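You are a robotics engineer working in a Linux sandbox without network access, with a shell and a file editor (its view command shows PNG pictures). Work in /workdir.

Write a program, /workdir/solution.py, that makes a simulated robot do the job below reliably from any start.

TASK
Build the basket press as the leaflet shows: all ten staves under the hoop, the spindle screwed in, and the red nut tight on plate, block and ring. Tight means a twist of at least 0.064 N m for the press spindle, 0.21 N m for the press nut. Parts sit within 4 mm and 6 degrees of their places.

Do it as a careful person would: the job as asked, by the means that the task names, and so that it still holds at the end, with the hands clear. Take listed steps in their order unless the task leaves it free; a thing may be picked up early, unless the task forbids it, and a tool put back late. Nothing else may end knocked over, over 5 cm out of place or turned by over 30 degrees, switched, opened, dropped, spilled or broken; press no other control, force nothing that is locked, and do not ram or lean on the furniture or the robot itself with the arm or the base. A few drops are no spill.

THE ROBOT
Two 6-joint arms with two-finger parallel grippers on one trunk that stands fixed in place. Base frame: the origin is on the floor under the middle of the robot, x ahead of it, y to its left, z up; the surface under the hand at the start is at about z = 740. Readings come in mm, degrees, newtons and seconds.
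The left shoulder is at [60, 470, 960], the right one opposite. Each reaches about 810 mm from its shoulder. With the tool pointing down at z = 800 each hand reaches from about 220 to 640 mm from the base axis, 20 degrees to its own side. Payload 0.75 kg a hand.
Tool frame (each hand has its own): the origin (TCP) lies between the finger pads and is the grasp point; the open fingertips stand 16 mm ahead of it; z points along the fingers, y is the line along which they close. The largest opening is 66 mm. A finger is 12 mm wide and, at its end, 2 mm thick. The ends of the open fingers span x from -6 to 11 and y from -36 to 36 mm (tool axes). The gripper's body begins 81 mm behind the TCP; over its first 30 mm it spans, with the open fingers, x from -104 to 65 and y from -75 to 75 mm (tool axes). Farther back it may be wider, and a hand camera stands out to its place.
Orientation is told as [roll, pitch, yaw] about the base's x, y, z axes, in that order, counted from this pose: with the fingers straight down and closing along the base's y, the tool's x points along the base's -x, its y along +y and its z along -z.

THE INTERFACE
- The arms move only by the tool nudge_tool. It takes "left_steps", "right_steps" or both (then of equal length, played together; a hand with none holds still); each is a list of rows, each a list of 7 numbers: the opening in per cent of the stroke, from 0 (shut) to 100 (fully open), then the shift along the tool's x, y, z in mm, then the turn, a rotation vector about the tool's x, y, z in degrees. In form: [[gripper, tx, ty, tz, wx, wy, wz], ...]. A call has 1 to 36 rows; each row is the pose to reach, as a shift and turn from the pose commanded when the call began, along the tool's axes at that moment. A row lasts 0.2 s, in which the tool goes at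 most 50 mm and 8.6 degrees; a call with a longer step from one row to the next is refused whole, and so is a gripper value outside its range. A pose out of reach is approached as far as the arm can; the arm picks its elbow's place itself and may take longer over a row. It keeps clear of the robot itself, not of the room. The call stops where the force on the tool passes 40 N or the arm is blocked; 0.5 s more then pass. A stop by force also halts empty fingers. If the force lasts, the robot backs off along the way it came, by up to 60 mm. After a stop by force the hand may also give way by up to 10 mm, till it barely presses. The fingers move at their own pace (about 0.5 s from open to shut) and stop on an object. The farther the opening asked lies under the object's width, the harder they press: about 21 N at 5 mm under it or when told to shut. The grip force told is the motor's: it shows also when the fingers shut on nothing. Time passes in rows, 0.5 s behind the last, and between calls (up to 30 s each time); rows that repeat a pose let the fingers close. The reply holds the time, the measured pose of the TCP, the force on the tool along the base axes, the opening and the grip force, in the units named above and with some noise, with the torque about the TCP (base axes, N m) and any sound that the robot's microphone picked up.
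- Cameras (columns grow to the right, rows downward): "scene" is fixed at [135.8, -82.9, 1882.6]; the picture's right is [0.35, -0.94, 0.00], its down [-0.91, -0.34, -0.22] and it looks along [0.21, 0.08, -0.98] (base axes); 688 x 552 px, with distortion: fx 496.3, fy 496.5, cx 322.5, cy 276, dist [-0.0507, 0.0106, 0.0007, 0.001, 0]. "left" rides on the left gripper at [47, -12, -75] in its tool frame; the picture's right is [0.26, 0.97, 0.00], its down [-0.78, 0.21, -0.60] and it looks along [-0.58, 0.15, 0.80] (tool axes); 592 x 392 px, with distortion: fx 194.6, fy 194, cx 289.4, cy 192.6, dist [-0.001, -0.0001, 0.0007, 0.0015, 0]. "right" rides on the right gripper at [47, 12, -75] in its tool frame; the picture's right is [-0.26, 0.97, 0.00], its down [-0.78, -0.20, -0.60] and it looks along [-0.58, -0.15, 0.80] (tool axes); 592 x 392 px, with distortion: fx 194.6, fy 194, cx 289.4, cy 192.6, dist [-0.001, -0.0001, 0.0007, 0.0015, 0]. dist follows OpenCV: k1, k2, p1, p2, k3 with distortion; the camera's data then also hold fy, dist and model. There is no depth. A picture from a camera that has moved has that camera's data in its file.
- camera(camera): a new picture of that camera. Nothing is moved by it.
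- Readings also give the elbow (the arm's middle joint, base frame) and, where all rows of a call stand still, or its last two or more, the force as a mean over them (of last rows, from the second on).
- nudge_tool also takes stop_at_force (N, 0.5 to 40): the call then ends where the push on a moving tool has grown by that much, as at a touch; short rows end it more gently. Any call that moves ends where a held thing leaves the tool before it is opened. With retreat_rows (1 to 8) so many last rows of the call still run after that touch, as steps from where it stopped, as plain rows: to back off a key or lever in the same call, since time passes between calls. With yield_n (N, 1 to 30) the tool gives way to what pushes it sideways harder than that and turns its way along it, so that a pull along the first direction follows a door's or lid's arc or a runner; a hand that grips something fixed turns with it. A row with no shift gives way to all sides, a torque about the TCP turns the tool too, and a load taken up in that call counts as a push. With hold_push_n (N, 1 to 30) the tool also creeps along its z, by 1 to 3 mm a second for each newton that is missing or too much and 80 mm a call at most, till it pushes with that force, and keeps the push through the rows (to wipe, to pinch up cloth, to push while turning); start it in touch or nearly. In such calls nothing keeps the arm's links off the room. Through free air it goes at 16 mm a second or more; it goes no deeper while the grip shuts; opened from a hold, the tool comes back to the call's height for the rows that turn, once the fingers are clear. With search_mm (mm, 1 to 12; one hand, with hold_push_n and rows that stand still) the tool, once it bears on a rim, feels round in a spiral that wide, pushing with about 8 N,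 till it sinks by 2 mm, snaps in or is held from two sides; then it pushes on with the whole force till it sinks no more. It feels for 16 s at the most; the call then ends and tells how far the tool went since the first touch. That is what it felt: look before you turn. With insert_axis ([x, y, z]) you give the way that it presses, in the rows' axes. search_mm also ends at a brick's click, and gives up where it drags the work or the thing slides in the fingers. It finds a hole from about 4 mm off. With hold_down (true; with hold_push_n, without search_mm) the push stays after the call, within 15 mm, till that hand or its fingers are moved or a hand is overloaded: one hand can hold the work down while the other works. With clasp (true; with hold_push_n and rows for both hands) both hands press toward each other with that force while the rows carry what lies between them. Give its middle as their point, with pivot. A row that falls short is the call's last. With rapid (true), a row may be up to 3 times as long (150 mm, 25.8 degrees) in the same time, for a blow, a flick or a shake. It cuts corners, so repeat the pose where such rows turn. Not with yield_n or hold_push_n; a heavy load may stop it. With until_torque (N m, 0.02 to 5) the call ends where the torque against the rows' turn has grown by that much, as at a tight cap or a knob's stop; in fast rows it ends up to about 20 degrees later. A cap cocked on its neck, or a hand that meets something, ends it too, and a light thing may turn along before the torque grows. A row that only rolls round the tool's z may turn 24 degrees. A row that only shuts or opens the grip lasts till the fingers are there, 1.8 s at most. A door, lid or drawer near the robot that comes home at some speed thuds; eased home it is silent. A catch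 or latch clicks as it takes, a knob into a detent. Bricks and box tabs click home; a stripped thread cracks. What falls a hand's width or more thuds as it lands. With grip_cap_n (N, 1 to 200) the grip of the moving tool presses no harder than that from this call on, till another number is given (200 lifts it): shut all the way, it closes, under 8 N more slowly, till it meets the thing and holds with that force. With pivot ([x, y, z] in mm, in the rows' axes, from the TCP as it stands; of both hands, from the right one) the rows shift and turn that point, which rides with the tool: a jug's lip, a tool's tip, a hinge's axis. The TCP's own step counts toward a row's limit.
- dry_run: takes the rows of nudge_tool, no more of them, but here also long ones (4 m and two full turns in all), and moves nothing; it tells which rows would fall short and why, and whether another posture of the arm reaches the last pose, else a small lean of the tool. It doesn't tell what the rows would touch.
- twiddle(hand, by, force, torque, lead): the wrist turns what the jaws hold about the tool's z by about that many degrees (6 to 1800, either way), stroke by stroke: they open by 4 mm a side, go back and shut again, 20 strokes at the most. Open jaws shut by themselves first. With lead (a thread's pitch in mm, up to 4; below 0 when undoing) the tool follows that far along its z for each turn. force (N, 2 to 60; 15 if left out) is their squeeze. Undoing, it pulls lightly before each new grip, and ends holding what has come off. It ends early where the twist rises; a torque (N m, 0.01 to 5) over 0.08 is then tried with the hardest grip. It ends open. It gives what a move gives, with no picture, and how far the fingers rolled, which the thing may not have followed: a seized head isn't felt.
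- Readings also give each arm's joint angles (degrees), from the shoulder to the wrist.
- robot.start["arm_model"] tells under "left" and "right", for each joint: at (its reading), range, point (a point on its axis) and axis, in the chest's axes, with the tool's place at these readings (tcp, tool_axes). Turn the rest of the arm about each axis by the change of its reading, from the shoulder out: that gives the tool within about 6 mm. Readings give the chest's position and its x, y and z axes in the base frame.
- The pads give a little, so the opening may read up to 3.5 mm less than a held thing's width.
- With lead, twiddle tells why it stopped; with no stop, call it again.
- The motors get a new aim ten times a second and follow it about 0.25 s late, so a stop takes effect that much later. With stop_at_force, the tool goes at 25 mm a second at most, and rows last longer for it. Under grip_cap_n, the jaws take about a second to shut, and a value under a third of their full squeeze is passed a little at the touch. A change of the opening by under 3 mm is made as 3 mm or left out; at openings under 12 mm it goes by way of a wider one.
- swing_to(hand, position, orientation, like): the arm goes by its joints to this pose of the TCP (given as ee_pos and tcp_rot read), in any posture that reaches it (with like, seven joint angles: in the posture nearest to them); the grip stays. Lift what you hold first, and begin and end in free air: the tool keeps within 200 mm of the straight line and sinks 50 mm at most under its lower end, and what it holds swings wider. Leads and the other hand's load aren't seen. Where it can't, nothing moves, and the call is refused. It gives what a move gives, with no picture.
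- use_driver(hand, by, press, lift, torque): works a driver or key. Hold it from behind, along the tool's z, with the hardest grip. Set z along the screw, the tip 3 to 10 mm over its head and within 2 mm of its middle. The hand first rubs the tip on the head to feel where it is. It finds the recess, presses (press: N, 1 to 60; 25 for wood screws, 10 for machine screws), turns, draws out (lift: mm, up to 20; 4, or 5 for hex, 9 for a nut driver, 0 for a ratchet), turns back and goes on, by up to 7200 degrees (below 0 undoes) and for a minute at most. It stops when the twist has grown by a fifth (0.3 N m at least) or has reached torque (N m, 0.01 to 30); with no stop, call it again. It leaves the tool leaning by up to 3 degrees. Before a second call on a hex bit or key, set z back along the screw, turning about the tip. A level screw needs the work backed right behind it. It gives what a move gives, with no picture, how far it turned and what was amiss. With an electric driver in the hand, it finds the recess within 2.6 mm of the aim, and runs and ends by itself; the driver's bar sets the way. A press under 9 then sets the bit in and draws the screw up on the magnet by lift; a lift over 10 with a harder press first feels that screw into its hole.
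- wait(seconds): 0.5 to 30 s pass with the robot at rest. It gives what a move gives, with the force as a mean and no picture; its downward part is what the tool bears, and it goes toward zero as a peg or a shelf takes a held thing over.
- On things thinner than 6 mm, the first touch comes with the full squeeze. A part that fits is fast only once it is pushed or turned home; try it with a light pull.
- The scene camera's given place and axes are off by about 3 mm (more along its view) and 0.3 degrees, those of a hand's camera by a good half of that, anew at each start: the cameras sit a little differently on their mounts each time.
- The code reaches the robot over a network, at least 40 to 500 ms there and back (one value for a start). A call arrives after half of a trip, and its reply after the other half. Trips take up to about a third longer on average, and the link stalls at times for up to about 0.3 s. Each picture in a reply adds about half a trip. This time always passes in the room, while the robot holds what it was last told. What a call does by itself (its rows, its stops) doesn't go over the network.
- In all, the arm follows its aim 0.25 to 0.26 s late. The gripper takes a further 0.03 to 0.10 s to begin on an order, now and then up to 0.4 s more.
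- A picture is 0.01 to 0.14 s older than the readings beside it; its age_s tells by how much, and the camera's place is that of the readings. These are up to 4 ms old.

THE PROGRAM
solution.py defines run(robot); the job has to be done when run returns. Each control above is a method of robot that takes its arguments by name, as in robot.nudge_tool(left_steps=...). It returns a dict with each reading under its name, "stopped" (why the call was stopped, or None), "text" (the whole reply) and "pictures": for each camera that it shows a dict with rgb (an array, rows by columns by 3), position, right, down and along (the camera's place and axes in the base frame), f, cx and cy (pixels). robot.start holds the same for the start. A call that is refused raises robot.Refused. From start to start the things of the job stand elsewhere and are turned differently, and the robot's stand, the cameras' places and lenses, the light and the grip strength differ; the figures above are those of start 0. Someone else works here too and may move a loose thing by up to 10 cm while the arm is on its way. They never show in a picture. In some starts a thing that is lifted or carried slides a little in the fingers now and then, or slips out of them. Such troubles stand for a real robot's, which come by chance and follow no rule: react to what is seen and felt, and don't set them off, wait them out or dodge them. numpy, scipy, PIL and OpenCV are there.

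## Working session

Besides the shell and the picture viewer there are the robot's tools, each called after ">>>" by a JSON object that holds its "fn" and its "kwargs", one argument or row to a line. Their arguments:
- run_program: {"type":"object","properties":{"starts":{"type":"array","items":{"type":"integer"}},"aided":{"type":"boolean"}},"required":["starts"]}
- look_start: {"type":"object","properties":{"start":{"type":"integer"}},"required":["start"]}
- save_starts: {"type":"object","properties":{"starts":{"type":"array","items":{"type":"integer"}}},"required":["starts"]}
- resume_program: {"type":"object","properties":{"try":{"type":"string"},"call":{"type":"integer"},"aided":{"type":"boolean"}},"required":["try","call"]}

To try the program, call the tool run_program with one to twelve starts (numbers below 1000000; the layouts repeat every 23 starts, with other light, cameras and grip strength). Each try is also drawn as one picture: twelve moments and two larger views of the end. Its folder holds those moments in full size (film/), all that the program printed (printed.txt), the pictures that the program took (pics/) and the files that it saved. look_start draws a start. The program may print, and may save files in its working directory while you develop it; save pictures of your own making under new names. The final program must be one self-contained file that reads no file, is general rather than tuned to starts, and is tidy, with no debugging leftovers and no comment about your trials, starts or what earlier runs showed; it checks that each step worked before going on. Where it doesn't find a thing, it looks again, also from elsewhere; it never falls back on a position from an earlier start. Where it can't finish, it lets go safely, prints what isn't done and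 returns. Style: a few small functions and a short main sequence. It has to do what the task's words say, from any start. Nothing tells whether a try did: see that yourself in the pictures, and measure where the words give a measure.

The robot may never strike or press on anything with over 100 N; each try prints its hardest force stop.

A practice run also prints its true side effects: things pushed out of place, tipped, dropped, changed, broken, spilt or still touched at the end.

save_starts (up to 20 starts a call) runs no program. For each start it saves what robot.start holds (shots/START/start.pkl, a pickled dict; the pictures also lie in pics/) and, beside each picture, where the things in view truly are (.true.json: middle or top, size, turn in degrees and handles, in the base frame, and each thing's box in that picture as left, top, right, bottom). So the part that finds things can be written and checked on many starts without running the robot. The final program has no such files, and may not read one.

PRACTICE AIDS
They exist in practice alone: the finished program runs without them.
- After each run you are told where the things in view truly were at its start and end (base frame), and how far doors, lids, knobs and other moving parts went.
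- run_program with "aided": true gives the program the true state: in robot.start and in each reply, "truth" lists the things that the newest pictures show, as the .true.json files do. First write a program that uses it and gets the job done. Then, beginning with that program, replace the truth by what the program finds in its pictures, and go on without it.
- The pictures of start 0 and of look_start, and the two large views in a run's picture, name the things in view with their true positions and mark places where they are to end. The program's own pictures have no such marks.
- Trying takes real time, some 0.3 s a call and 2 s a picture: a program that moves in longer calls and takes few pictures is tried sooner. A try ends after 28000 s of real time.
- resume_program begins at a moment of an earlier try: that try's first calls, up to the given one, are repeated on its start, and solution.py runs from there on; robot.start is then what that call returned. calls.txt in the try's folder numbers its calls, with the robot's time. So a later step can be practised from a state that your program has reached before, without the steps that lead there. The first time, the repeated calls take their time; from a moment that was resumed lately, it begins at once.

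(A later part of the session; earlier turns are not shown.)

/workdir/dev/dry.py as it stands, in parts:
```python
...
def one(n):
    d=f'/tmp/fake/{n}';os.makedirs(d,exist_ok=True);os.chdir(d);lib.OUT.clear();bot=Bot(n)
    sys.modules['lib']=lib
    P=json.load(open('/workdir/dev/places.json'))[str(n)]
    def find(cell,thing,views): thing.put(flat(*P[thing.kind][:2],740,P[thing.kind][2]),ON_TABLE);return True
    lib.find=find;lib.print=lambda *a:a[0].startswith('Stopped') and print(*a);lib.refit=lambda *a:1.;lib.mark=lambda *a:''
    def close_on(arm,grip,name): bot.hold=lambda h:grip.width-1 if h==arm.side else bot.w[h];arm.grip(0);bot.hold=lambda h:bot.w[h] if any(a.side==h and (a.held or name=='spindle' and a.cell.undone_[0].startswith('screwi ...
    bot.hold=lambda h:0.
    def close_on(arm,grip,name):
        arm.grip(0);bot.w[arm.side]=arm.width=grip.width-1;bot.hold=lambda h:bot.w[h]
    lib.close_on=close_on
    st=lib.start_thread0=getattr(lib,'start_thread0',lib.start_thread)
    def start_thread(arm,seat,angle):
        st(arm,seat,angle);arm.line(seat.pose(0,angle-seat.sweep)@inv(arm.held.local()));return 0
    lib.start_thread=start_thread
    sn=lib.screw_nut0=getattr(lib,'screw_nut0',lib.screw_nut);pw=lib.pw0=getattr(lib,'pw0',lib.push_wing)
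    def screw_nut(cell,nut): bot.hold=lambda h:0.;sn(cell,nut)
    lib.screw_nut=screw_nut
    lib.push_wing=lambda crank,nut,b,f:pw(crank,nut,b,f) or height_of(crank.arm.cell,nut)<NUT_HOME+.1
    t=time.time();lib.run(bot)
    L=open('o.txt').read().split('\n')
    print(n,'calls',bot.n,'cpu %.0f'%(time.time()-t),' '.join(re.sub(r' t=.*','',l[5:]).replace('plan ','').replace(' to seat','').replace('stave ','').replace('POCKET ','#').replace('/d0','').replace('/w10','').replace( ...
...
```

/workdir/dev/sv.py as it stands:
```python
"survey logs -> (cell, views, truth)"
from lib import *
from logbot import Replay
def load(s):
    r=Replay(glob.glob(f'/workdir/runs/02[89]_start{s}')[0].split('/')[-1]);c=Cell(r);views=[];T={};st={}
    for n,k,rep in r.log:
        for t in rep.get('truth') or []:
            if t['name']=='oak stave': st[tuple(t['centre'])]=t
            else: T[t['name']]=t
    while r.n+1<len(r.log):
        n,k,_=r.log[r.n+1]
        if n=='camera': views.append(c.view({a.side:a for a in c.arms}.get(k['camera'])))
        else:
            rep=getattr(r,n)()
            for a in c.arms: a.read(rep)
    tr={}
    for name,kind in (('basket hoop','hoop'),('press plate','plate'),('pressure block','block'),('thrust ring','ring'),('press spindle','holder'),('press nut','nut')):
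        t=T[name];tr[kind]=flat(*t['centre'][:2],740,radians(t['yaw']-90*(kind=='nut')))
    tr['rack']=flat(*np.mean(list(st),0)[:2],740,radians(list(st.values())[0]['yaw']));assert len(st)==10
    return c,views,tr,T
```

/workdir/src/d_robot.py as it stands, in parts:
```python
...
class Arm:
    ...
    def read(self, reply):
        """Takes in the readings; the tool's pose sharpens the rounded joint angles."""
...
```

```bash
cd /workdir && cat src/f_survey.py src/i_main.py src/h_screw.py
```

```text
# ---------------------------------------------------------------- finding things

MESH = 2.                         # mm per cell of the maps
BENCH = (130, 898), (-700, 596)
YAWS = {'base': range(-18, 18, 6), 'leaflet': range(-8, 9, 2), 'rack': range(0, 180, 3), 'nut': range(0, 180, 8),
        'holder': range(0, 90, 10)}
STATIONS = [[(350, 360, -5, -8), (450, 360, 22, -8), (450, 100, 22, -8), (350, 100, -5, -8)],     # x, y, tilt, azimuth
            [(300, 230, -15, -8), (540, 420, 45, 0), (540, 220, 45, -8), (480, 40, 38, -25)]]
UNSEEN = Body(box((200, 900), (-700, 900), (TABLE, 915))), np.eye(4)
NEXT_WORKPLACE = Body(box((150, 900), (440, 1200), (TABLE, 860)), box((150, 900), (700, 1200), (TABLE, 960)))


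def plan_edges(parts):
    """The level edges that show from above, by height: places and doubled directions, as complex numbers."""
    eye, out = np.array([0, 0, 1e5]), {}
    lines = [tf(T, line) for body, T in parts for solid in body.solids for line in solid.edges(tf(inv(T), eye))]
    for a, b in (pair for line in lines for pair in pairwise(line) if abs(pair[0][2] - pair[1][2]) < .1):
        n = int(norm(b - a) / MESH) + 1
        points = a + (np.arange(n)[:, None] + .5) / n * (b - a)
        hidden = np.any([s.hides(tf(inv(T), eye), tf(inv(T), points), -.6) for body, T in parts for s in body.solids], axis=0)
        for x, y, z in points[~hidden]:
            out.setdefault(round(z / 4) * 4, []).append((x + 1j * y, norm(b - a) / n * np.exp(2j * heading(b - a))))
    return {z: np.array(edges).T for z, edges in out.items()}


def edge_map(view, X, Y, z):
    """The picture's edges laid onto the plane at that height, as doubled directions."""
    uv = view.project(np.dstack([X, Y, np.full_like(X, TABLE + z)]), view.eye())
    image = np.log(view.sample(uv).clip(0) + 12)
    slope = cv2.Sobel(image, -1, 1, 0) - 1j * cv2.Sobel(image, -1, 0, 1)
    return ((slope ** 2).sum(2) / ((abs(slope) ** 2).sum(2) + .25) * view.inside(uv)).astype(np.complex64)


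def match_map(edges, spectra, yaw, slack):
    """How well the edges, turned by yaw, match all pictures at each place, give or take slack."""
    total, stencils, size = sum(abs(d).sum() for _, d in edges.values()), {}, 2 * int(slack / MESH) + 1
    for z, (places, directions) in edges.items():
        stencil, at = np.zeros_like(spectra[0][z]), np.round(places * np.exp(1j * yaw) / MESH)
        np.add.at(stencil, (at.real.astype(int), at.imag.astype(int)), directions * np.exp(2j * yaw) / total)
        stencils[z] = fft2(stencil).conj()
    matches = (ifft2(sum(spectrum[z] * stencils[z] for z in edges)).real.clip(0) for spectrum in spectra)
    return cv2.blur(sum(cv2.dilate(m, np.ones((size, size))) ** 2 for m in matches), (size // 2 | 1,) * 2)


def candidates(cell, thing, views, slack):
    """Places on the table where the thing may stand, the likeliest first."""
    kit = cell.kit(thing)
    edges = plan_edges([(thing.body, np.eye(4))] + [(t.body, t.local()) for t in kit[1:]])
    X, Y = np.meshgrid(*[np.arange(*span, MESH) for span in BENCH], indexing='ij')
    spectra = [{z: fft2(edge_map(view, X, Y, z)) for z in edges} for view in views]
    score, turned = np.zeros_like(X), np.zeros_like(X)
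    for yaw in radians(YAWS.get(thing.kind, [0])):
        match = match_map(edges, spectra, yaw, slack)
        turned[match > score], score = yaw, np.maximum(score, match)
    ground = np.c_[X.ravel(), Y.ravel(), np.full(X.size, TABLE + 3)]
    for other in (t for t in cell.things if t not in kit and t.parent is None):
        points = tf(inv(other.pose()), ground)
        score[np.min([s.distance(points) for s in other.body.solids], axis=0).reshape(X.shape) < 8] = 0
    while score.max() > 0:
        best = np.unravel_index(score.argmax(), score.shape)
        yield flat(X[best], Y[best], TABLE, turned[best])
        score[np.hypot(X - X[best], Y - Y[best]) < 25] = 0


def find(cell, thing, views):
    """Looks for a thing that stands on the table. Returns whether it is there."""
    belief, slack, trials = cell.belief, 24 if thing.kind == 'base' else 8, []
    sigma = (slack * .7, 25 if thing.kind == 'leaflet' else slack * .7, .2, .1, .1, 4)
    x, P = belief.x, belief.P
    for T in islice(candidates(cell, thing, views, slack), 4):
        belief.x, belief.P = x, P
        thing.put(T, sigma)
        trials.append((fit_all(views, cell.kit(thing), .55), T, belief.x, belief.P))
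        if trials[-1][0] > .8:
            break
    say('  find', thing.kind, [(round(float(t[0]), 2), t[1][:2, 3].tolist()) for t in trials])  #dbg
    for share, T, *state in sorted(trials, key=lambda trial: -trial[0])[:2]:
        thing.put(T, sigma)
        belief.x, belief.P = state
        if share > .6 or share > .3 and refit(inspect(cell, cell.kit(thing)), cell.kit(thing), [thing]) > .5:
            return True
    belief.x, belief.P = x, P
    thing.put(NOWHERE, sigma)
    return False


def scan(cell, stations):
    """Pictures of the table: one from above with the arms out of the way, and one from each hand at each station."""
    for arm in sorted(cell.arms, key=lambda arm: -abs(arm.link.pose()[1, 3])):
        park(cell, arm)
    views = [cell.view()]
    for arm in (arm for arm in cell.arms if not arm.held):
        side = np.sign(SHOULDER[arm.side][1])
        for x, y, tilt, azimuth in stations:
            q = arm.link.solve(pose(leaning(side * radians(azimuth), radians(tilt)), (x, side * y, 985)))
            if q is not None:
                travel(cell, arm, q)
                views.append(cell.view(arm))
        park(cell, arm)
    return views


def survey(cell, things):
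    """Finds these things, wherever they stand. Till then the arms keep above all that may be on the table."""
    views = []
    cell.fences.append(UNSEEN)
    try:
        for stations in STATIONS:
            views += scan(cell, stations)
            things = [thing for thing in things if not find(cell, thing, views)]
            if not things:
                return
    finally:
        cell.fences.pop()
    raise Trouble('not found: ' + ', '.join(thing.kind for thing in things))


def calibrate(cell, arm):
    """Looks at the base from those postures in which the hand's place is least sure."""
    postures = list(viewpoints(Space(cell, arm), cell.the('base').pose()[:3, 3], [330], (0, 60, -60, 120, -120)))
    for _ in range(4):
        say('  doubt', np.percentile([arm.link.doubt(q) for q in postures], [0, 50, 100]), len(postures))  #dbg
        travel(cell, arm, max(postures, key=arm.link.doubt))
        before = arm.link.pose()  #dbg
        refit([cell.view(arm)], cell.things, [arm.link])
        say('  calibrated', np.degrees(arm.q), err(arm.link.pose(), before))  #dbg
    park(cell, arm)


def find_parts(cell):
    things = [cell.add(kind) for kind in ('base', 'leaflet', 'rack', 'hoop', 'plate', 'nut', 'holder', 'block', 'ring')]
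    for slot in SLOTS:
        cell.add('stave', cell.the('rack'), slot, 18)
    cell.add('spindle', cell.the('holder'), flat(0, 0, 6), 34)
    survey(cell, things)
    base = cell.the('base')
    cell.fences += [(NEXT_WORKPLACE, flat(0, base.pose()[1, 3], 0)), (leaflet_body(900), cell.the('leaflet').pose())]
    for arm in cell.arms:
        calibrate(cell, arm)
# ---------------------------------------------------------------- the job

def set_staves(cell, pockets):
    """Fills these pockets in the order that leaves most room for the last ones."""
    staves = [t for t in cell.things if t.kind == 'stave' and t not in cell.fitted]
    order, left = [], list(pockets)
    left = [k for k in left if all(norm(t.local()[:3, 3] - POCKETS[k][:3, 3]) > 9 for t in cell.fitted)]  #dbg

    def cost_as_last(k):
        fences = cell.fences
        cell.fences = fences + [(BODIES['stave'], pocket(cell, j).pose()) for j in left if j != k]
        costs = [choose(cell, [], pocket(cell, k), GRIPS['stave'], [arm]).cost + 12 * far[arm] for arm in cell.arms]
        cell.fences = fences
        return min(costs)

    far = {arm: choose(cell, staves, None, GRIPS['stave'], [arm]).cost > 20 for arm in cell.arms}
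    while left:
        order.insert(0, min(left, key=cost_as_last))
        left.remove(order[0])
    for k in order:
        say('POCKET', k, mark(cell))  #dbg
        install(cell, 'stave', pocket(cell, k))


def set_hoop(cell):
    install(cell, 'hoop', Seat(cell.the('base'), flat(0, 0, FLOOR + 85, radians(-72)), evenly(10), 15, (2, 5, 8)))


STEPS = {
    'finding the parts': find_parts,
    'the first five staves': lambda cell: set_staves(cell, range(5)),
    'the other five staves': lambda cell: set_staves(cell, range(5, 10)),
    'the hoop': set_hoop,
    'starting the spindle': lambda cell: install(cell, 'spindle', axle_seat(cell, -1, 1, (0,), 70)),
    'screwing the spindle in': lambda cell: screw_spindle(cell, cell.the('spindle')),
    'the plate': lambda cell: install(cell, 'plate', axle_seat(cell, 0, 136, (3, 12, 20, 28, 36))),
    'the block': lambda cell: install(cell, 'block', axle_seat(cell, 88, 48, (3, 10, 18))),
    'the ring': lambda cell: install(cell, 'ring', axle_seat(cell, 110, 26, (3, 8))),
    'starting the nut': lambda cell: install(cell, 'nut', axle_seat(cell, 132.5, 3.5, (0,), 45)),
    'tightening the nut': lambda cell: screw_nut(cell, cell.the('nut')),
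}


def stand_down(cell):
    for arm in cell.arms:
        leave(cell, arm)
    for arm in cell.arms:
        park(cell, arm)


def run(robot):
    cell, undone = Cell(robot), list(STEPS)
    cell, undone = resumed(cell, undone)  #dbg
    try:
        while undone:
            say('STEP', undone[0], mark(cell, undone))  #dbg
            STEPS[undone[0]](cell)
            undone.pop(0)
    except Trouble as trouble:
        print(f'Stopped: {trouble}.')
    stand_down(cell)
    print('Not done: ' + ', '.join(undone) if undone else 'The press is built.')
# ---------------------------------------------------------------- screwing

PITCH = 2.
SPINDLE_HOME, NUT_HOME = FLOOR - 10, FLOOR + 120      # heights of their feet over the table when tight
CRANK, WING = 38., 17.5                               # where a finger pushes on a wing: radius and height
FIRST, LAST = radians(275), radians(45)               # bearings between which a stroke on the nut runs


def axle_seat(cell, height, mouth=0, drops=(0,), sweep=0):
    return Seat(cell.the('base'), flat(0, 0, FLOOR + height), evenly(24), mouth, drops, radians(sweep))


def height_of(cell, thing):
    return (inv(cell.the('base').pose()) @ thing.pose())[2, 3]


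def widest_stroke(cell, spindle):
    """Hand, grip and directions of the fingers (falling) for the longest stroke on the spindle."""
    best = (-np.inf,)
    for arm in cell.arms:
        space, ahead = Space(cell, arm, [REST[cell.other(arm).side]]), heading(spindle.pose()[:3, 3] - SHOULDER[arm.side])
        for grip in GRIPS['spindle']:
            run = []
            for angle in ahead + radians(np.arange(90, -91, -5)):
                q = arm.link.solve(flat(*spindle.pose()[:3, 3], angle) @ grip.tool)
                run = run[-20:] + [angle] if strain(q) < 12 and space.gap(q, grip.spread, 6) > 5 else []
                if len(run) - grip.cost / 2 > best[0] and (
                        not run or space.way_out(flat(*spindle.pose()[:3, 3], run[len(run) // 2]) @ grip.tool, grip.spread, 45) is not None):
                    best = len(run) - grip.cost / 2, arm, grip, run
    if len(best[3]) < 7:
        raise Trouble('neither hand can turn the spindle')
    return best[1:]


def screw_spindle(cell, spindle):
    """Turns the spindle stroke by stroke till it is down and the jaws slip on it."""
    arm, grip, angles = widest_stroke(cell, spindle)
    say('strokes', arm.side, len(angles) * 5 - 5, describe(Plan(0, arm, grip, None, None)), now(cell))  #dbg
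    base, turns, middle = cell.the('base'), 0., len(angles) // 2

    def tool(angle):
        return flat(*tf(base.pose(), (0, 0, max(FLOOR - 1 - PITCH * turns, SPINDLE_HOME))), angle) @ grip.tool

    def direction():
        return angles[middle] + (heading((arm.link.pose() @ inv(grip.tool))[:, 0]) - angles[middle] + pi) % (2 * pi) - pi

    reach_for(cell, arm, spindle, inv(spindle.pose()) @ tool(angles[middle]), grip.spread)
    while turns < 5.8:
        arm.trace([tool(angle) for angle in angles[::-1] if angle > direction()] or [tool(angles[0])])
        arm.settle(np.zeros(3), tool(angles[0])[:3, 3], 2.5)
        close_on(arm, grip, 'spindle')
        first = direction()
        arm.trace([tool(angle) for angle in angles[1:]])
        turns += (first - direction()) / (2 * pi)
        say('  stroke %.2f' % turns, arm.width, arm.force, arm.torque, truth(cell, spindle))  #dbg
        arm.grip(grip.spread)
    arm.trace([tool(angle) for angle in angles[:middle - 1:-1]])
    leave(cell, arm)
    confirm(cell, spindle, axle_seat(cell, SPINDLE_HOME - FLOOR), 0, [arm])


class Crank(namedtuple('Crank', 'arm ahead tilt')):
    """A way to push the nut's wings round with shut fingers. Bearings count from the direction ahead."""

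    def tool(self, nut, bearing, lift=0.):
        azimuth = self.ahead + np.interp(bearing, (LAST, FIRST), radians([-22, 28]))
        at = nut.pose()[:3, 3] + rot(2, self.ahead + bearing) @ (CRANK, 0, lift)
        return pose(p=at) @ pinch(azimuth, self.tilt, 0, WING)


def best_crank(cell, nut):
    best, least = None, np.inf
    for arm in cell.arms:
        space = Space(cell, arm, [REST[cell.other(arm).side]], [nut])
        for turn, tilt in product(range(-30, 31, 10), range(15, 66, 5)):
            crank = Crank(arm, heading(nut.pose()[:3, 3] - SHOULDER[arm.side]) + radians(turn), radians(tilt))
            postures = [arm.link.solve(crank.tool(nut, b, lift)) for b in np.linspace(LAST, FIRST, 6) for lift in (-10, 42)]
            cost = max(map(strain, postures)) + ((tilt - 25) / 8) ** 2
            if cost < least and min(space.gap(q, 0, 5) for q in postures[::2]) > 3:
                best, least = crank, cost
    if best is None:
        raise Trouble('neither hand can turn the nut')
    return best


def push_wing(crank, nut, bearings, friction):
    """Pushes on step by step, noting the force. Returns whether it rose over what the joints' friction explains."""
    for bearing in bearings:
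        crank.arm.trace([crank.tool(nut, bearing + radians(a)) for a in (7.5, 0)])
        push = crank.arm.force @ rot(2, crank.ahead + bearing)[:, 1]
        earlier = friction.setdefault(round(bearing, 2), [])
        say('  push %.0f %.1f' % (np.degrees(bearing), push), np.array(earlier), truth(crank.arm.cell, nut))  #dbg
        if push > min(earlier + [14]) + 11:
            return True
        earlier.append(max(push, 3))
    return False


def screw_nut(cell, nut):
    """Pushes the nut's wings round, half a turn a stroke, till it is tight."""
    crank, base, friction = best_crank(cell, nut), cell.the('base'), {}
    arm, steps = crank.arm, np.arange(LAST, FIRST, radians(15))[::-1]
    say('crank', arm.side, np.degrees(crank[1:]), now(cell))  #dbg
    park(cell, cell.other(arm))
    leave(cell, arm)
    arm.grip(0)
    approach(cell, arm, crank.tool(nut, LAST, 42), 6)
    arm.line(crank.tool(nut, LAST, 42))
    for _ in range(24):
        if refit(sight(cell, [arm], base, nut)[0], [nut], []) < SEEN:
            raise Trouble('the nut is not where it was')
        entry = FIRST - (FIRST - radians(40) + crank.ahead - heading(nut.pose()[:, 0])) % pi
        height, bearings = height_of(cell, nut) - NUT_HOME, steps[steps < entry - .05]
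        say('  entry %.0f height %.1f' % (np.degrees(entry), height), truth(cell, nut))  #dbg
        arm.trace([crank.tool(nut, b, 42) for b in np.linspace(LAST, entry, 9)] + [crank.tool(nut, entry, h) for h in (28, 14, 0)])
        if height > 5:
            tight = arm.trace([crank.tool(nut, b) for b in bearings])
        else:
            tight = push_wing(crank, nut, bearings, friction)
        finger = (heading(arm.link.pose()[:3, 3] - nut.pose()[:3, 3]) - crank.ahead) % (2 * pi)
        arm.trace([crank.tool(nut, min(finger + .25, FIRST), h) for h in (0, 14, 28, 42)])
        yaw = crank.ahead + finger - radians(18) - heading(base.pose()[:, 0])
        nut.put(flat(0, 0, NUT_HOME + max(height - PITCH / 2, 0), yaw), (.3, .3, 1, .2, .2, 12), base)
        if tight:
            break
    if not tight:
        raise Trouble('the nut is not tight')
    confirm(cell, nut, axle_seat(cell, NUT_HOME - FLOOR), yaw, [arm])
```

```bash
cd /workdir && cat src/g_handle.py; cat dev/build.py dev/ed.py dev/o.py dev/fake.py; cat dev/lib.py
```

```text
# ---------------------------------------------------------------- picking and placing

SEEN = .45                        # the share of a thing's edges that proves it to be there
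OFFSETS = [(0, 0), (0, 0), (1.5, 0), (-.8, 1.3), (-.8, -1.3)]


def sight(cell, eyes, anchor, without=None):
    """New pictures, fitted to the anchor and its parts, and to all else if little of that shows.

    Returns them and the share of the edges found.
    """
    views, loose = [cell.view(eye) for eye in eyes], [eye.link for eye in eyes]
    kit = [t for t in cell.kit(anchor) if t is not without] if anchor else []
    count = sum(len(view.edgelets(kit)[0]) for view in views) if kit else 0
    if count < 100:
        refit(views, [t for t in cell.standing() if t not in kit and t is not without], loose)
        loose = []
    if not kit or anchor.kind == 'base' and count < 25:
        return views, 1
    return views, refit(views, kit, loose + [anchor] * (anchor.kind != 'base'))


def watch(cell, arm, eyes, anchor=None):
    """Finds out anew how the held part lies in the fingers and over the anchor."""
    views, share = sight(cell, eyes, anchor)
    if share < SEEN:
        raise Trouble(f'the place for the {arm.held.kind} is not where it was')
    refit(views, [arm.held], [arm.held])


def turned(A, B):
    return norm(rotvec(A[:3, :3].T @ B[:3, :3]))


def reach_for(cell, arm, thing, tool, opening):
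    """Sets the open fingers at the pose tool in the thing's frame, looking on the way that it is still there."""
    if not cell.other(arm).held:
        park(cell, cell.other(arm))
    leave(cell, arm)
    arm.grip(opening)
    back, space = approach(cell, arm, thing.pose() @ tool, 45), Space(cell, arm)
    postures = {length: arm.link.solve(shifted(thing.pose() @ tool, length * back)) for length in range(8, 45, 4)}
    back *= next((length for length, q in postures.items() if q is not None and space.gap(q, opening) > 6.5), 45)
    for look in range(3):
        if sight(cell, [arm], thing.parent if isinstance(thing.parent, Thing) else thing)[1] < SEEN:
            raise Trouble(f'the {thing.kind} is not where it was')
        if not look or turned(arm.link.pose(), thing.pose() @ tool) > radians(2.5) and look < 2:
            arm.line(shifted(thing.pose() @ tool, back))
        else:
            break
    for share in (1, .5, 0):
        arm.settle(np.zeros(3), (thing.pose() @ tool)[:3, 3] + share * back, 1.3 if share else .8)


def close_on(arm, grip, name):
    arm.grip(0)
    if abs(arm.width - grip.width + 1) > 3.5:
        raise Trouble(f'the fingers missed the {name}')


def pick(cell, arm, grip, thing, angle):
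    """Takes the thing from where it stands, or from the other hand."""
    other, support, tool = cell.other(arm), thing.parent, flat(0, 0, 0, angle) @ grip.tool
    reach_for(cell, arm, thing, tool, grip.spread)
    miss = inv(arm.link.pose()) @ thing.pose() @ tool
    close_on(arm, grip, thing.kind)
    say('  gripped', arm.width, 'miss', miss[:3, 3], np.degrees(rotvec(miss[:3, :3])))  #dbg
    squared = twist([miss[0, 3], 0, miss[2, 3], 0, rotvec(miss[:3, :3])[1], 0])
    thing.put(squared @ inv(grip.tool), IN_HAND, arm.link, pose(p=(3, 0, 8)))
    arm.held = thing
    if other.held:
        other.held = None
        other.grip(grip.spread + 10)
        park(cell, other)
    elif support and support.kind != 'base':
        support.loosen(.3)
    arm.settle(np.zeros(3), arm.link.pose()[:3, 3] + (thing.depth + 10) * UP, 3)
    thing.depth = 0
    leave(cell, arm)
    refit([cell.view(arm)], [thing], [thing])
    say('  in hand', err(thing.local() @ grip.tool, np.eye(4)), truth(cell, thing))  #dbg


def align(cell, arm, seat, angle, offset, eyes):
    """Brings the held part square over the seat, its foot a little above the mouth."""
    thing = arm.held
    for look in range(5):
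        if not look or turned(thing.pose(), seat.pose(0, angle)) > radians(2) and look < 3:
            arm.line(seat.pose(seat.mouth + 7, angle) @ inv(thing.local()))
        watch(cell, arm, eyes, seat.parent)
        goal = tf(seat.pose(seat.mouth + 5), (*offset, 0))
        miss = norm((goal - thing.pose()[:3, 3]) * [1, 1, .3])
        say('  align', err(thing.pose(), seat.pose(seat.mouth + 5, angle)), truth(cell, thing))  #dbg
        arm.settle(thing.local()[:3, 3], goal)
        if miss < 2.5 and (look > 1 or turned(thing.pose(), seat.pose(0, angle)) < radians(2)):
            return


def descend(arm, goal, mouth):
    """Lowers the held part's foot to the goal, or till it bears on something. Returns the way asked for in vain."""
    foot, owed = arm.held.local()[:3, 3], 0.
    at = tf(arm.link.pose(), foot)
    while owed < 9 and at[2] > goal[2] + .5:
        step = min(at[2] - goal[2] + 1, 5 if at[2] > mouth - 12 else 12)
        across = (goal - at)[:2] * (at[2] > mouth + 1.5 and owed < 2)
        arm.slide(at, np.r_[across, -step])
        before, at = at, tf(arm.link.pose(), foot)
        sunk = before[2] - at[2]
        owed = max(owed * (sunk < .6 * step) + step - sunk, 0)
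        say('  down', at - goal, '%.1f' % owed, arm.force)  #dbg
    return owed


def wiggle(arm, seat, angle, drop):
    """Rocks a part that sticks on its way in. Returns the way asked for in vain, downward."""
    hand, aim = inv(arm.held.local()), max(seat.height(arm.held) - 10, drop - 2)
    arm.trace([seat.pose(aim, angle + radians(a)) @ hand for a in (0, 1.5, 3, 1, -1, -3, -1, 1, 2, 0, 0)])
    say('  wiggled', err(arm.held.pose(), seat.pose(0, angle)), arm.force)  #dbg
    return max(seat.height(arm.held) - aim, 0)


def start_thread(arm, seat, angle):
    """Turns the held part into its thread and pulls on it. Returns the way asked for in vain, downward."""
    hand = inv(arm.held.local())
    arm.trace([seat.pose(-5, a) @ hand for a in np.linspace(angle, angle - seat.sweep, 10)[1:]])
    at = arm.link.pose()[:3, 3]
    arm.slide(at, 22 * UP)
    say('  pulled', arm.link.pose()[:3, 3] - at, arm.force, truth(arm.cell, arm.held))  #dbg
    return arm.link.pose()[2, 3] - at[2] - 22


def lower(cell, arm, seat, angle, drop, eyes):
    """Lets the held part down into the seat, trying beside the first place if it won't go in."""
    thing = arm.held
    for attempt, offset in enumerate(OFFSETS):
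        enough = 6 if seat.sweep else max(drop + 3.5, min(seat.mouth - (8 if attempt < 2 else 5.5), drop + 12))
        align(cell, arm, seat, angle, offset, eyes)
        owed = descend(arm, tf(seat.pose(drop), (*offset, -2 * (drop == 0))), seat.pose(seat.mouth)[2, 3])
        if seat.sweep:
            owed = start_thread(arm, seat, angle)
        elif seat.height(thing) > drop + 4:
            owed = wiggle(arm, seat, angle, drop)
        arm.link.loosen(3)
        watch(cell, arm, eyes, seat.parent)
        height = seat.height(thing)
        say('  height %.1f owed %.1f' % (height, owed), truth(cell, thing))  #dbg
        arm.shift(.7 * owed * UP)
        if height < enough:
            if thing.kind == 'hoop':
                arm.settle(thing.local()[:3, 3], seat.pose(height)[:3, 3])
            return
        arm.slide(thing.pose()[:3, 3], max(seat.mouth + 7 - height, 0) * UP)
    raise Trouble(f'the {thing.kind} does not go into its place')


def confirm(cell, thing, seat, angle, eyes):
    """Makes sure in new pictures that the thing is down on the seat."""
    there, play = seat.local @ flat(0, 0, 0, angle), IN_SEAT[thing.kind]
    thing.put(there, np.add(play, (0, 0, 6, 0, 0, 10 * (thing.kind == 'nut'))) if seat.parent else ON_TABLE, seat.parent)
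    views = sight(cell, eyes, seat.parent, thing)[0]
    share = refit(views, [thing], [] if seat.parent else [thing])
    say('  placed', err(thing.pose(), seat.pose(0, angle)), truth(cell, thing))  #dbg
    if share < SEEN or seat.height(thing) > 4.5:
        raise Trouble(f'the {thing.kind} is not in its place')
    if seat.parent:
        found = inv(there) @ thing.local()
        thing.put(there @ flat(*found[:2, 3], 0, heading(found[:, 0])), play, seat.parent)


def place(cell, arm, grip, seat, planned=None):
    """Puts the held part on the seat, lets go, and checks that it stands there."""
    thing, other, space = arm.held, cell.other(arm), Space(cell, arm, loaded=False)
    grip = grip._replace(tool=inv(thing.local()))
    planned = roomiest(space, grip, rated(arm, gives(seat, grip)), np.inf).choice or planned
    if planned is None:
        raise Trouble(f'no room to put the {thing.kind} down')
    angle, drop = planned

    def tool(height, turn=0.):
        return seat.pose(height, angle - turn) @ inv(thing.local())

    approach(cell, arm, tool(seat.mouth + HOVER), 12)
    watch(cell, arm, [arm], seat.parent)
    eyes = [arm]
    if thing.kind != 'stave':
        arm.line(tool(seat.mouth + HOVER))
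        postures = [arm.link.solve(T) for T in (tool(drop), tool(drop, seat.sweep), tool(drop + 50, seat.sweep))]
        eyes += post(cell, other, [thing, seat.parent or thing], [arm.q] + [q for q in postures if q is not None])
    lower(cell, arm, seat, angle, drop, eyes)
    arm.grip(grip.spread)
    arm.held, thing.depth = None, seat.mouth
    thing.put(seat.local @ flat(0, 0, 0, angle - seat.sweep), IN_SEAT[thing.kind], seat.parent)
    leave(cell, arm)
    for neighbour in cell.fitted:
        neighbour.loosen(1 if thing.kind == 'hoop' else .3)
    confirm(cell, thing, seat, angle - seat.sweep, eyes)


# ---------------------------------------------------------------- getting a part to its seat

OFFER = Seat(None, flat(380, 0, 810), {radians(a): 0 for a in (-90, -75, 75, 90)}, 0, (0,))      # held out in the air


class Ghost(namedtuple('Ghost', 'kind depth T')):
    """A part as it would stand somewhere."""

    def pose(self):
        return self.T


def pocket(cell, k):
    return Seat(cell.the('base'), POCKETS[k], evenly(2), 18, (0, 5, 9))


def stopovers(cell, kind):
    """Free places where a part can stand for a while."""
    if kind == 'spindle':
        return [Seat(cell.the('holder'), flat(0, 0, 6), evenly(24), 34, (0, 8))]
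    if kind == 'stave':
        feet = np.array([thing.pose()[:3, 3] for thing in cell.standing()])
        seats = [Seat(cell.the('rack'), S, evenly(2), 18, (0, 5, 9)) for S in SLOTS]
        seats += [pocket(cell, k) for k in range(5 if len(cell.fitted) < 5 else 10)]
        return [seat for seat in seats if norm(feet - seat.pose()[:3, 3], axis=1).min() > 15]
    spots = [flat(x, y, TABLE) for y in (0, 70, -70, 140, -140, 250, -250) for x in (360, 300, 420)]
    return [Seat(None, T, evenly(24), 0, (1,)) for T in spots
            if all(t.body.distance(tf(inv(t.pose()) @ T, BODIES[kind].cloud), 30) > 25 for t in cell.standing())]


def next_move(cell, things, seat, grips):
    """A plan for one of the things, and where it ends: on the seat or, if that is too awkward, half way."""
    kind, arms = things[0].kind, [arm for arm in cell.arms if not arm.held]
    plan, end = choose(cell, things, seat, grips, arms), seat
    ideal = choose(cell, [], seat, grips, arms) if plan.cost > 15 else plan
    least = plan.cost - 10
    if len(arms) == 2 and ideal.cost < least:
        if kind == 'spindle':
            first = choose(cell, things, OFFER, PASSING_GRIPS, [cell.other(ideal.arm)])
            return (first, OFFER) if first.cost < least else (plan, seat)
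        for stop in islice(stopovers(cell, kind), 12):
            second = choose(cell, [Ghost(kind, stop.mouth, stop.pose())], seat, grips, arms)
            first = choose(cell, things, stop, grips, arms) if second.cost < least else second
            if max(first.cost, second.cost) < least:
                plan, end, least = first, stop, max(first.cost, second.cost) - 2
    return plan, end


def put_away(cell, arm):
    """Sets down what the hand holds in a free place."""
    thing = arm.held
    grip = Grip(inv(thing.local()), arm.width, min(arm.width + 10, OPEN), 0)
    for seat in stopovers(cell, thing.kind):
        with suppress(Trouble):
            if arm.held and arm.width > 4:
                place(cell, arm, grip, seat)


def recover(cell, thing):
    """After a mishap: frees the hands and makes sure where the thing is."""
    for arm in cell.arms:
        if arm.held:
            put_away(cell, arm)
        if arm.held:
            arm.held.put(flat(*arm.held.pose()[:2, 3], TABLE), ON_TABLE)
            arm.held = None
        if arm.opening == 0:
            arm.grip(arm.width + 10)
        leave(cell, arm)
    support = thing.parent or thing
    if refit(inspect(cell, [thing, support]), cell.kit(support), [support]) < SEEN + .1:
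        survey(cell, [support])


def install(cell, kind, seat):
    """Brings a part of that kind onto the seat."""
    things, grips = [t for t in cell.things if t.kind == kind and t not in cell.fitted], GRIPS[kind]
    for _ in range(8):
        plan, end = next_move(cell, things, seat, grips)
        if plan.arm is None:
            raise Trouble(f'neither hand can bring the {kind} to its place')
        say('plan', kind, describe(plan), 'to', 'seat' if end is seat else end.pose()[:3, 3], now(cell))  #dbg
        thing = plan.take.choice[0]
        try:
            pick(cell, plan.arm, plan.grip, *plan.take.choice)
            things = [thing]
            if end is OFFER:
                travel(cell, plan.arm, plan.arm.link.solve(plan.give.poses[0]))
            else:
                place(cell, plan.arm, plan.grip, end, plan.give.choice)
            if end is seat:
                return cell.fitted.append(thing)
        except Trouble as trouble:
            print(f'Trying again: {trouble}.')
            say('TROUBLE', trouble, now(cell))  #dbg
            grips = [grip for grip in grips if grip is not plan.grip]
            with suppress(Trouble):
                recover(cell, thing)
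    raise Trouble(f'the {kind} is not in its place')
"build.py [final | RUN CALL]"
import glob,sys,re
def source(final=False,resume=None):
    s='\n\n'.join(open(f).read() for f in sorted(glob.glob('/workdir/src/*.py')))
    if final: return ''.join(l for l in s.splitlines(True) if not l.rstrip().endswith('#dbg'))
    return s+open('/workdir/dev/tail.py').read().replace('RESUME = None','RESUME = %r'%(resume,))
if __name__=='__main__':
    a=sys.argv[1:]
    s=source(a==['final'],(a[0],int(a[1])) if len(a)==2 else None);compile(s,'solution.py','exec')
    open('/workdir/solution.py','w').write(s);print(len(s.splitlines()),'lines')
import re
def sub(f,a,b):
    p='/workdir/src/'+f;s=open(p).read();assert s.count(a)==1,(f,a,s.count(a));open(p,'w').write(s.replace(a,b))
def cut(f,start,end,new):
    p='/workdir/src/'+f;s=open(p).read();i=s.index(start);j=s.index(end,i) if end else len(s);open(p,'w').write(s[:i]+new+s[j:])
"o.py RUN first last [exclude regex]: compact log"
import sys,re
run,a,b=sys.argv[1],int(sys.argv[2]),int(sys.argv[3]);ex=sys.argv[4] if len(sys.argv)>4 else 'down \\[|leave|approach'
out=[];last=None
for l in open(run if '/' in run else f'/workdir/runs/{run}/o.txt'):
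    m=re.match(r'\s*(\d+) (.*)',l)
    if not m: out.append(l.rstrip());continue
    n,t=int(m[1]),m[2]
    if not a<=n<=b or re.search(ex,t): continue
    t=re.sub(r'\s+',' ',t).strip().replace('[ ','[').replace(' ]',']').replace('. ',' ').replace('.]',']').replace('-0 ','0 ').replace('TRUE ','T').replace('fit ','').replace('(mine ','m').replace('])',']')
    t=re.sub(r' t=\d+ cpu=\d+','',t);t=re.sub(r'(?<![\d.])0\.(\d\d)',r'.\1',t);t=re.sub(r' ([lrs])\d+:[.\d]+/',r' \1',t)
    if n==last: out[-1]+=' | '+t
    else: out.append(f'{n} {t}')
    last=n
print('\n'.join(o[:330] for o in out))
"kinematic stand-in: ideal play, blank pictures"
from lib import *
class Fake:
    class Refused(Exception): pass
    def __init__(s,start=0):
        s.start=r=pickle.load(open(f'/workdir/shots/{start}/start.pkl','rb'));s.q={};s.c={};s.w={};s.mount={};s.t=0;s.n=0;s.pics=0;s.hold=lambda h:10.
        for h in SHOULDER:
            s.q[h]=radians(np.delete(r[h+'_joint angles'],2))*JOINT_SIGN[h];s.c[h]=s.q[h]-sag(h,s.q[h])[0];s.w[h]=66.
            s.mount[h]=inv(fk(h,s.q[h]))@camera_pose(r['pictures'][h])
    def reply(s):
        r={'stopped':None,'text':'','time':s.t};s.n+=1
        for h in SHOULDER:
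            T=fk(h,s.q[h]);r[h+'_ee_pos']=T[:3,3].tolist();r[h+'_tcp_rot']=Rotation.from_matrix(T[:3,:3]@DOWNWARD).as_euler('xyz',degrees=True).tolist()
            r[h+'_joint angles']=np.insert(np.degrees(s.q[h]*JOINT_SIGN[h]),2,0).tolist();r[h+'_gripper_width']=s.w[h];r[h+'_contact_force']=r[h+'_wrist_torque']=[0,0,0]
        return r
    def go(s,h,T):
        c=ik(h,T)
        if c is None: print('FAKE: out of reach');return
        s.c[h]=c;m,b=sag(h,s.q[h]);m,b=sag(h,c+m);s.q[h]=np.clip(s.q[h],c+m-b,c+m+b)
    def swing_to(s,hand,position,orientation,like):
        s.go(hand,pose(Rotation.from_euler('xyz',orientation,degrees=True).as_matrix()@DOWNWARD,position));s.t+=2.2;return s.reply()
    def nudge_tool(s,left_steps=None,right_steps=None,**k):
        for h,rows in (('left',left_steps),('right',right_steps)):
            if rows:
                assert len(rows)<=36;json.dumps(rows);json.dumps(k);A=P=fk(h,s.c[h])
                for r in rows:
                    T=A@twist(np.r_[r[1:4],radians(r[4:])]);E=inv(P)@T;assert 0<=r[0]<=100
                    if norm(E[:3,3])>50 or norm(rotvec(E[:3,:3]))>radians(8.6): raise s.Refused('long row')
                    s.go(h,T);P=T;s.w[h]=r[0]*.66 if r[0]>0 else s.hold(h)
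                s.t+=.2*len(rows)+.8
        return s.reply()
    def wait(s,seconds): s.t+=seconds;return s.reply()
    def camera(s,camera):
        p=dict(s.start['pictures'][camera]);p['rgb']=p['rgb']*0;s.pics+=1;s.t+=.4
        if camera!='scene':
            C=fk(camera,s.q[camera])@s.mount[camera];p.update(position=C[:3,3],right=C[:3,0],down=C[:3,1],along=C[:3,2])
        return {'pictures':{camera:p}}
if __name__=='__main__':
    import runpy,os,time;os.makedirs('/tmp/fake',exist_ok=True);os.chdir('/tmp/fake');f=Fake(int(sys.argv[1]) if sys.argv[1:] else 0);t=time.time()
    runpy.run_path('/workdir/solution.py')['run'](f);print('calls',f.n,'pics',f.pics,'sim',f.t,'cpu',time.time()-t)
import glob,sys,pickle,json
for f in sorted(glob.glob('/workdir/src/*.py')): exec(compile(open(f).read(),f,'exec'),globals())
exec(compile(open('/workdir/dev/tail.py').read(),'/workdir/dev/tail.py','exec'),globals())
np.set_printoptions(suppress=True,linewidth=200,precision=2)
from sheet import sheet
def paint(rgb,polys,scale=3,box=None,gamma=.7,dots=None):
    im=((rgb/255.)**gamma*255).astype(np.uint8);x0,y0,x1,y1=box or (0,0,im.shape[1],im.shape[0])
    im=cv2.resize(im[y0:y1,x0:x1],None,fx=scale,fy=scale,interpolation=cv2.INTER_CUBIC)
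    f=lambda uv:(((np.clip(uv,-3000,3000)-[x0,y0]+.5)*scale-.5)*16).astype(np.int32)
    for c,ls in polys:
        for uv in ls: cv2.polylines(im,[f(uv)],False,c,1,cv2.LINE_AA,4)
    for c,ps in dots or []:
        for p in f(np.array(ps).reshape(-1,2)): cv2.circle(im,(int(p[0]),int(p[1])),14,c,-1,cv2.LINE_AA,4)
    return im
```

View /workdir/start0/pics/000_scene.png

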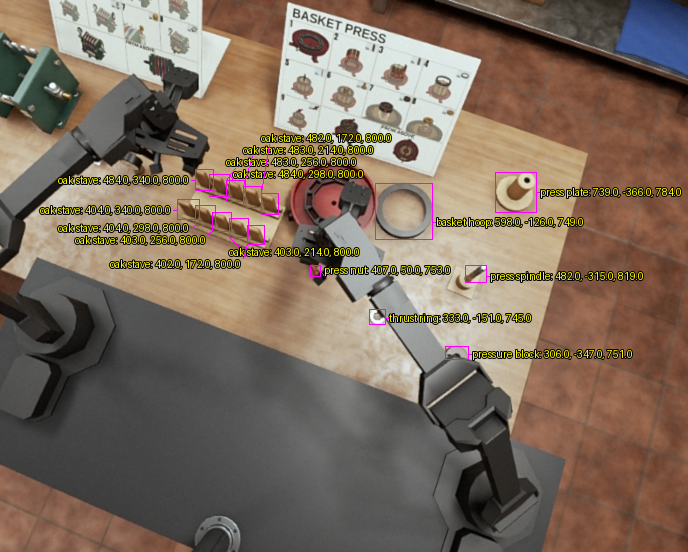

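```bash
cd /workdir && export OMP_NUM_THREADS=1 OPENBLAS_NUM_THREADS=1 && cat dev/tail.py && python3 - <<'E'
s=open('dev/dry.py').read()
s=s.replace("lib.print=lambda *a:a[0].startswith('Stopped') and print(*a);","lib.print=lambda *a,**k:print(*a,**k) if k or a[0].startswith('Stopped') else None;")
open('dev/dry.py','w').write(s)
E
(timeout 560 python3 dev/dry.py 5 8 12 2>&1 | tail -12 | cut -c1-1500) > /tmp/d1.txt & (timeout 560 python3 dev/dry.py 10 15 0 2>&1 | tail -12 | cut -c1-1500) > /tmp/d2.txt; wait; cat /tmp/d1.txt /tmp/d2.txt
```

```text
# ================================================================ development only
import pickle, sys, types, time, os, traceback
np.set_printoptions(suppress=True, linewidth=200, precision=1)
RESUME = None
OUT, LOG = [], []


def say(*a):
    if not OUT:
        OUT.append(open('o.txt', 'w'))
    print('%4d' % LOG[0].n if LOG else '', *a, file=OUT[0], flush=True)


def err(A, B):
    E = inv(B) @ A
    return np.r_[E[:3, 3], np.degrees(rotvec(E[:3, :3]))]


def now(cell):
    return 't=%.0f cpu=%.0f' % (cell.robot.time, time.process_time())


def truth(cell, thing):
    name = dict(ring='thrust', holder='spindle', rack='stave holder', stave='oak').get(thing.kind, thing.kind)
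    c = tf(thing.pose(), thing.body.middle)
    found = [t for t in cell.robot.truth if name in t['name']]
    if not found:
        return ''
    t = min(found, key=lambda t: norm(t['centre'] - c))
    return 'TRUE %s yaw %.0f tilt %s (mine %s)' % (np.array(t['centre']), t['yaw'], t['tilt'], c - t['centre'])


def describe(p):
    if p.arm is None:
        return 'NONE'
    R = p.grip.tool
    text = '%s%.0f/w%.0f/t%.0f/z%.0f' % (p.arm.side[0].upper(), p.cost, p.grip.width, np.degrees(np.arctan2(-R[2, 0], -R[2, 2])), R[2, 3])
    return text + ('/d%d' % p.give.choice[1] if p.give and p.give.choice else '')


def register():
    module = sys.modules['prog'] = types.ModuleType('prog')
    for k, v in list(globals().items()):
        if isinstance(v, type) and v.__module__.split('.')[0] not in ('scipy', 'numpy', 'itertools', 'functools'):
            v.__module__ = 'prog'
            setattr(module, k, v)


def mark(cell, undone=None):
    if undone is not None:
        cell.undone = undone
    robot, cell.robot = cell.robot, None
    register()
    pickle.dump(cell, open('ck%04d.pkl' % robot.n, 'wb'))
    cell.robot = robot
    robot.save()
    return now(cell)


def resumed(cell, undone):
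    if RESUME:
        register()
        robot, cell = cell.robot, pickle.load(open('/workdir/runs/%s/ck%04d.pkl' % RESUME, 'rb'))
        cell.robot, robot.n, undone = robot, RESUME[1], cell.undone
        for thing in cell.things:
            thing.body = BODIES[thing.kind]
        if hasattr(robot.robot, 'adopt'):
            robot.robot.adopt(cell)
    return cell, undone


class Log:
    def __init__(s, robot):
        s.robot, s.start, s.Refused, s.n, s.time, s.truth = robot, dict(robot.start), robot.Refused, 0, 0, []
        if RESUME:
            s.start = pickle.load(open('/workdir/runs/%s/start.pkl' % RESUME[0], 'rb'))
        pickle.dump(s.start, open('start.pkl', 'wb'))
        s.log = []

    def __getattr__(s, name):
        def call(**k):
            try:
                r = getattr(s.robot, name)(**k)
            except s.robot.Refused as e:
                s.log.append((s.n, name, k, {'refused': str(e)}))
                say('REFUSED', name, e)
                raise
            s.n += 1
            s.time, s.truth = r.get('time', s.time), r.get('truth') or s.truth
            for cam, p in r.get('pictures', {}).items():
                p['tag'] = (cam, s.n)
            s.log.append((s.n, name, k, {**r, 'pictures': {c: {**p, 'rgb': None} for c, p in r.get('pictures', {}).items()}}))
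            odd = [l for l in r.get('text', '').split('\n') if l and not l.startswith(('left', 'right', 'time', 'chest', 'taken', 'stops so far'))]
            if odd or r.get('stopped'):
                say('  REPLY', name, r.get('stopped'), [l for l in odd if l != r.get('stopped')])
            return r
        return call

    def save(s):
        pickle.dump(s.log, open('log.pkl', 'wb'))


job = run


def run(robot):
    LOG[:] = [Log(robot)]
    try:
        job(LOG[0])
    except Exception:
        say(traceback.format_exc())
        raise
    finally:
        say('END t=%.0f cpu=%.0f' % (LOG[0].time, time.process_time()))
        LOG[0].save()
Stopped: neither hand can bring the stave to its place.
5 calls 20 cpu 7 #0 
8 calls 652 cpu 86 #0  L5/t50>588,-32 R5e/t40 #3  L5e/t40 #4  L12e/t30/d9 #1  L6/t50 #2  L6/t40/d5 #9  L5/t50>497,-99 R2/t30 #8  L5/t50>497,-99 R2/t20 #7  L6/t50>497,-99 R2/t20 #5  L10/t50/d5 #6  L12/t40/d5 hoop R8/w16/t30/d8 spindle R0/w13/t30 strokes right 100 R0/w13/t30 plate R4/w42/t30/d12 block R8/w52/t40/d3 ring R6/w36/t30/d3 nut R2/w30/t30 crank right [39.92 35.  ]
12 calls 648 cpu 96 #0  L2/t30>560,38 R14e/t60 #4  L4e/t20 #3  L7/t50/d9 #1  L2/t40 #2  L3/t30 #9  L4/t30>486,-15 R2/t40 #8  L4/t30>486,-15 R1/t30 #7  L7/t60 #5  L4/t30 #6  L4/t40/d5 hoop R8/w16/t30/d8 spindle R1/w13/t40 strokes right 100 R0/w13/t50 plate R5/w42/t40/d20 block R3/w52/t30/d3 ring R6/w36/t30/d3 nut L3/w30/t40 crank right [43.24 45.  ]
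Stopped: neither hand can bring the spindle to its place.
10 calls 234 cpu 39 #0  L3/t40 #1  L1/t20 #2  L1/t20 #3  L1/t10 #4  L1/t10 #9  L15e/t30/d9 #8  L3/t40 #5  L1/t10 #7  L1/t20 #6  L1/t10 hoop L14/w16/t40/d8 spindle R1/w13/t40>380,0
15 calls 703 cpu 114 #0  L4/t40>559,-11 R6e/t40 #1  L11/t50 #2  L5/t40 #3  L12e/t40/d9 #4  L12e/t30/d9 #9  L1/t20>509,105 R9/t50 #8  L2/t20>509,105 R11/t50 #7  L3e/t30>509,105 R9/t50 #5  L4e/t30>582,256 L10/t50/d9 #6  L3e/t30>582,256 L9/t50/d9 hoop R8/w16/t30/d8 spindle R0/w13/t30 strokes right 100 R0/w13/t30 plate R4/w42/t30/d12 block R2/w52/t30/d3 ring R6/w36/t30/d3 nut R5/w30/t40 crank right [40.01 35.  ]
Stopped: neither hand can bring the spindle to its place.
0 calls 389 cpu 70 #0  L10e/t50 #1  L1/t30 #2  L1/t20 #3  L1/t20 #4  L12e/t30/d9 #9  L2/t20>486,35 R4/t50 #8  L2/t20>486,35 R2/t40 #7  L2/t40 #6  L1/t30 #5  L2/t20 hoop R11/w16/t40/d8 spindle R6/w13/t60 TROUBLE a place is out of the right arm's reach spindle R8/w13/t70 TROUBLE a place is out of the right arm's reach spindle R13/w13/t80 TROUBLE a place is out of the right arm's reach spindle R1/w13/t40>380,0
```

```bash
cd /workdir && export OMP_NUM_THREADS=1 OPENBLAS_NUM_THREADS=1 && python3 - <<'E'
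import json
P=json.load(open('dev/places.json'))
for k in sorted(P,key=int):
    p=P[k];print(k,' '.join('%s(%.0f,%.0f%s)'%(n[:4],p[n][0],p[n][1],',%.0f'%(p[n][2]*57.3) if n in('base','rack') else '') for n in ('base','rack','hoop','holder','plate','block','ring','nut')))
E
ls runs | tr '\n' ' '; ls view | head -30
```

```text
0 base(543,36,0) rack(443,256,-91) hoop(598,-126) hold(482,-315) plat(739,-366) bloc(306,-347) ring(333,-151) nut(407,50)
1 base(541,36,0) rack(538,333,-60) hoop(346,71) hold(474,-316) plat(565,-136) bloc(615,-381) ring(394,-144) nut(361,287)
2 base(542,35,-0) rack(546,284,-89) hoop(454,-169) hold(580,-358) plat(629,-130) bloc(697,-254) ring(368,-310) nut(361,90)
3 base(544,36,0) rack(556,261,-98) hoop(366,-120) hold(558,-245) plat(562,-127) bloc(711,-264) ring(491,-375) nut(410,58)
4 base(542,84,-0) rack(453,358,-88) hoop(481,-135) hold(567,-308) plat(627,-36) bloc(459,-299) ring(373,-147) nut(347,102)
5 base(591,-13,0) rack(553,251,-82) hoop(370,-87) hold(567,-266) plat(667,-125) bloc(433,-253) ring(415,-359) nut(714,250)
6 base(540,36,-1) rack(584,326,-112) hoop(363,8) hold(579,-318) plat(583,-101) bloc(434,-311) ring(526,-234) nut(412,213)
7 base(543,36,0) rack(536,320,-88) hoop(348,-131) hold(640,-307) plat(587,-79) bloc(498,-213) ring(314,-265) nut(347,124)
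8 base(543,-66,0) rack(545,186,-83) hoop(394,-242) hold(558,-356) plat(569,-210) bloc(738,-337) ring(430,-423) nut(376,-96)
9 base(542,35,-0) rack(584,323,-100) hoop(317,-43) hold(682,-234) plat(577,-118) bloc(632,-424) ring(525,-259) nut(318,161)
10 base(544,137,1) rack(538,364,-104) hoop(433,-112) hold(525,-250) plat(603,-6) bloc(630,-131) ring(620,-286) nut(308,137)
11 base(540,-64,-0) rack(566,194,-92) hoop(320,-204) hold(642,-415) plat(625,-204) bloc(468,-286) ring(520,-404) nut(406,108)
12 base(543,-15,-0) rack(526,245,-89) hoop(320,-114) hold(447,-354) plat(552,-146) bloc(688,-343) ring(541,-275) nut(368,256)
13 base(544,36,1) rack(572,302,-97) hoop(396,-144) hold(514,-343) plat(587,-142) bloc(730,-329) ring(409,-326) nut(402,143)
14 base(540,37,-0) rack(591,299,-80) hoop(514,-168) hold(540,-315) plat(374,71) bloc(712,-236) ring(399,-296) nut(342,221)
15 base(542,-65,-0) rack(582,164,-116) hoop(395,-466) hold(589,-408) plat(372,-26) bloc(617,-263) ring(539,-328) nut(338,134)
16 base(594,-13,0) rack(580,215,-84) hoop(349,-101) hold(590,-391) plat(594,-206) bloc(392,-308) ring(691,-361) nut(311,94)
17 base(542,84,-0) rack(570,302,-71) hoop(332,24) hold(593,-274) plat(533,-107) bloc(697,-230) ring(385,-218) nut(276,287)
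18 base(544,34,-0) rack(532,285,-109) hoop(471,-174) hold(549,-338) plat(628,-88) bloc(651,-329) ring(386,-343) nut(369,7)
19 base(544,35,0) rack(500,321,-96) hoop(369,-122) hold(449,-339) plat(617,-148) bloc(583,-320) ring(302,-289) nut(377,52)
20 base(543,85,-0) rack(544,336,-112) hoop(396,-4) hold(464,-188) plat(536,-55) bloc(474,-302) ring(388,-274) nut(362,165)
21 base(543,-165,0) rack(442,54,-124) hoop(318,-372) hold(592,-533) plat(555,-364) bloc(764,-398) ring(468,-471) nut(329,-166)
22 base(541,35,-0) rack(564,312,-86) hoop(466,-164) hold(644,-189) plat(645,-46) bloc(320,-302) ring(533,-416) nut(401,31)
002_start1 004_start0 005_start0 006_start0 007_start0 007_start1 007_start2 008_start0 009_start0 010_start0 011_start0 012_start0 013_start0 014_start0 014_start1 014_start10 014_start11 014_start15 014_start16 014_start17 014_start2 014_start21 014_start3 014_start5 014_start8 015_start0 016_start0 017_start0 018_start0 019_start0 020_start0 021_start0 022_start0 023_start0 024_start0 025_start0 026_start0 027_start0 028_start0 028_start1 028_start10 028_start11 028_start2 028_start3 028_start4 028_start5 028_start6 028_start7 028_start8 028_start9 029_start12 029_start13 029_start14 029_start15 029_start16 029_start17 029_start18 029_start19 029_start20 029_start21 029_start22 030_start0 030_start1 030_start17 030_start8 031_start0 031_start1 031_start17 031_start21 031_start3 031_start8 a.png
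a1.png
a2.png
a3.png
b.png
m0.png
m1.png
m2.png
m3.png
```

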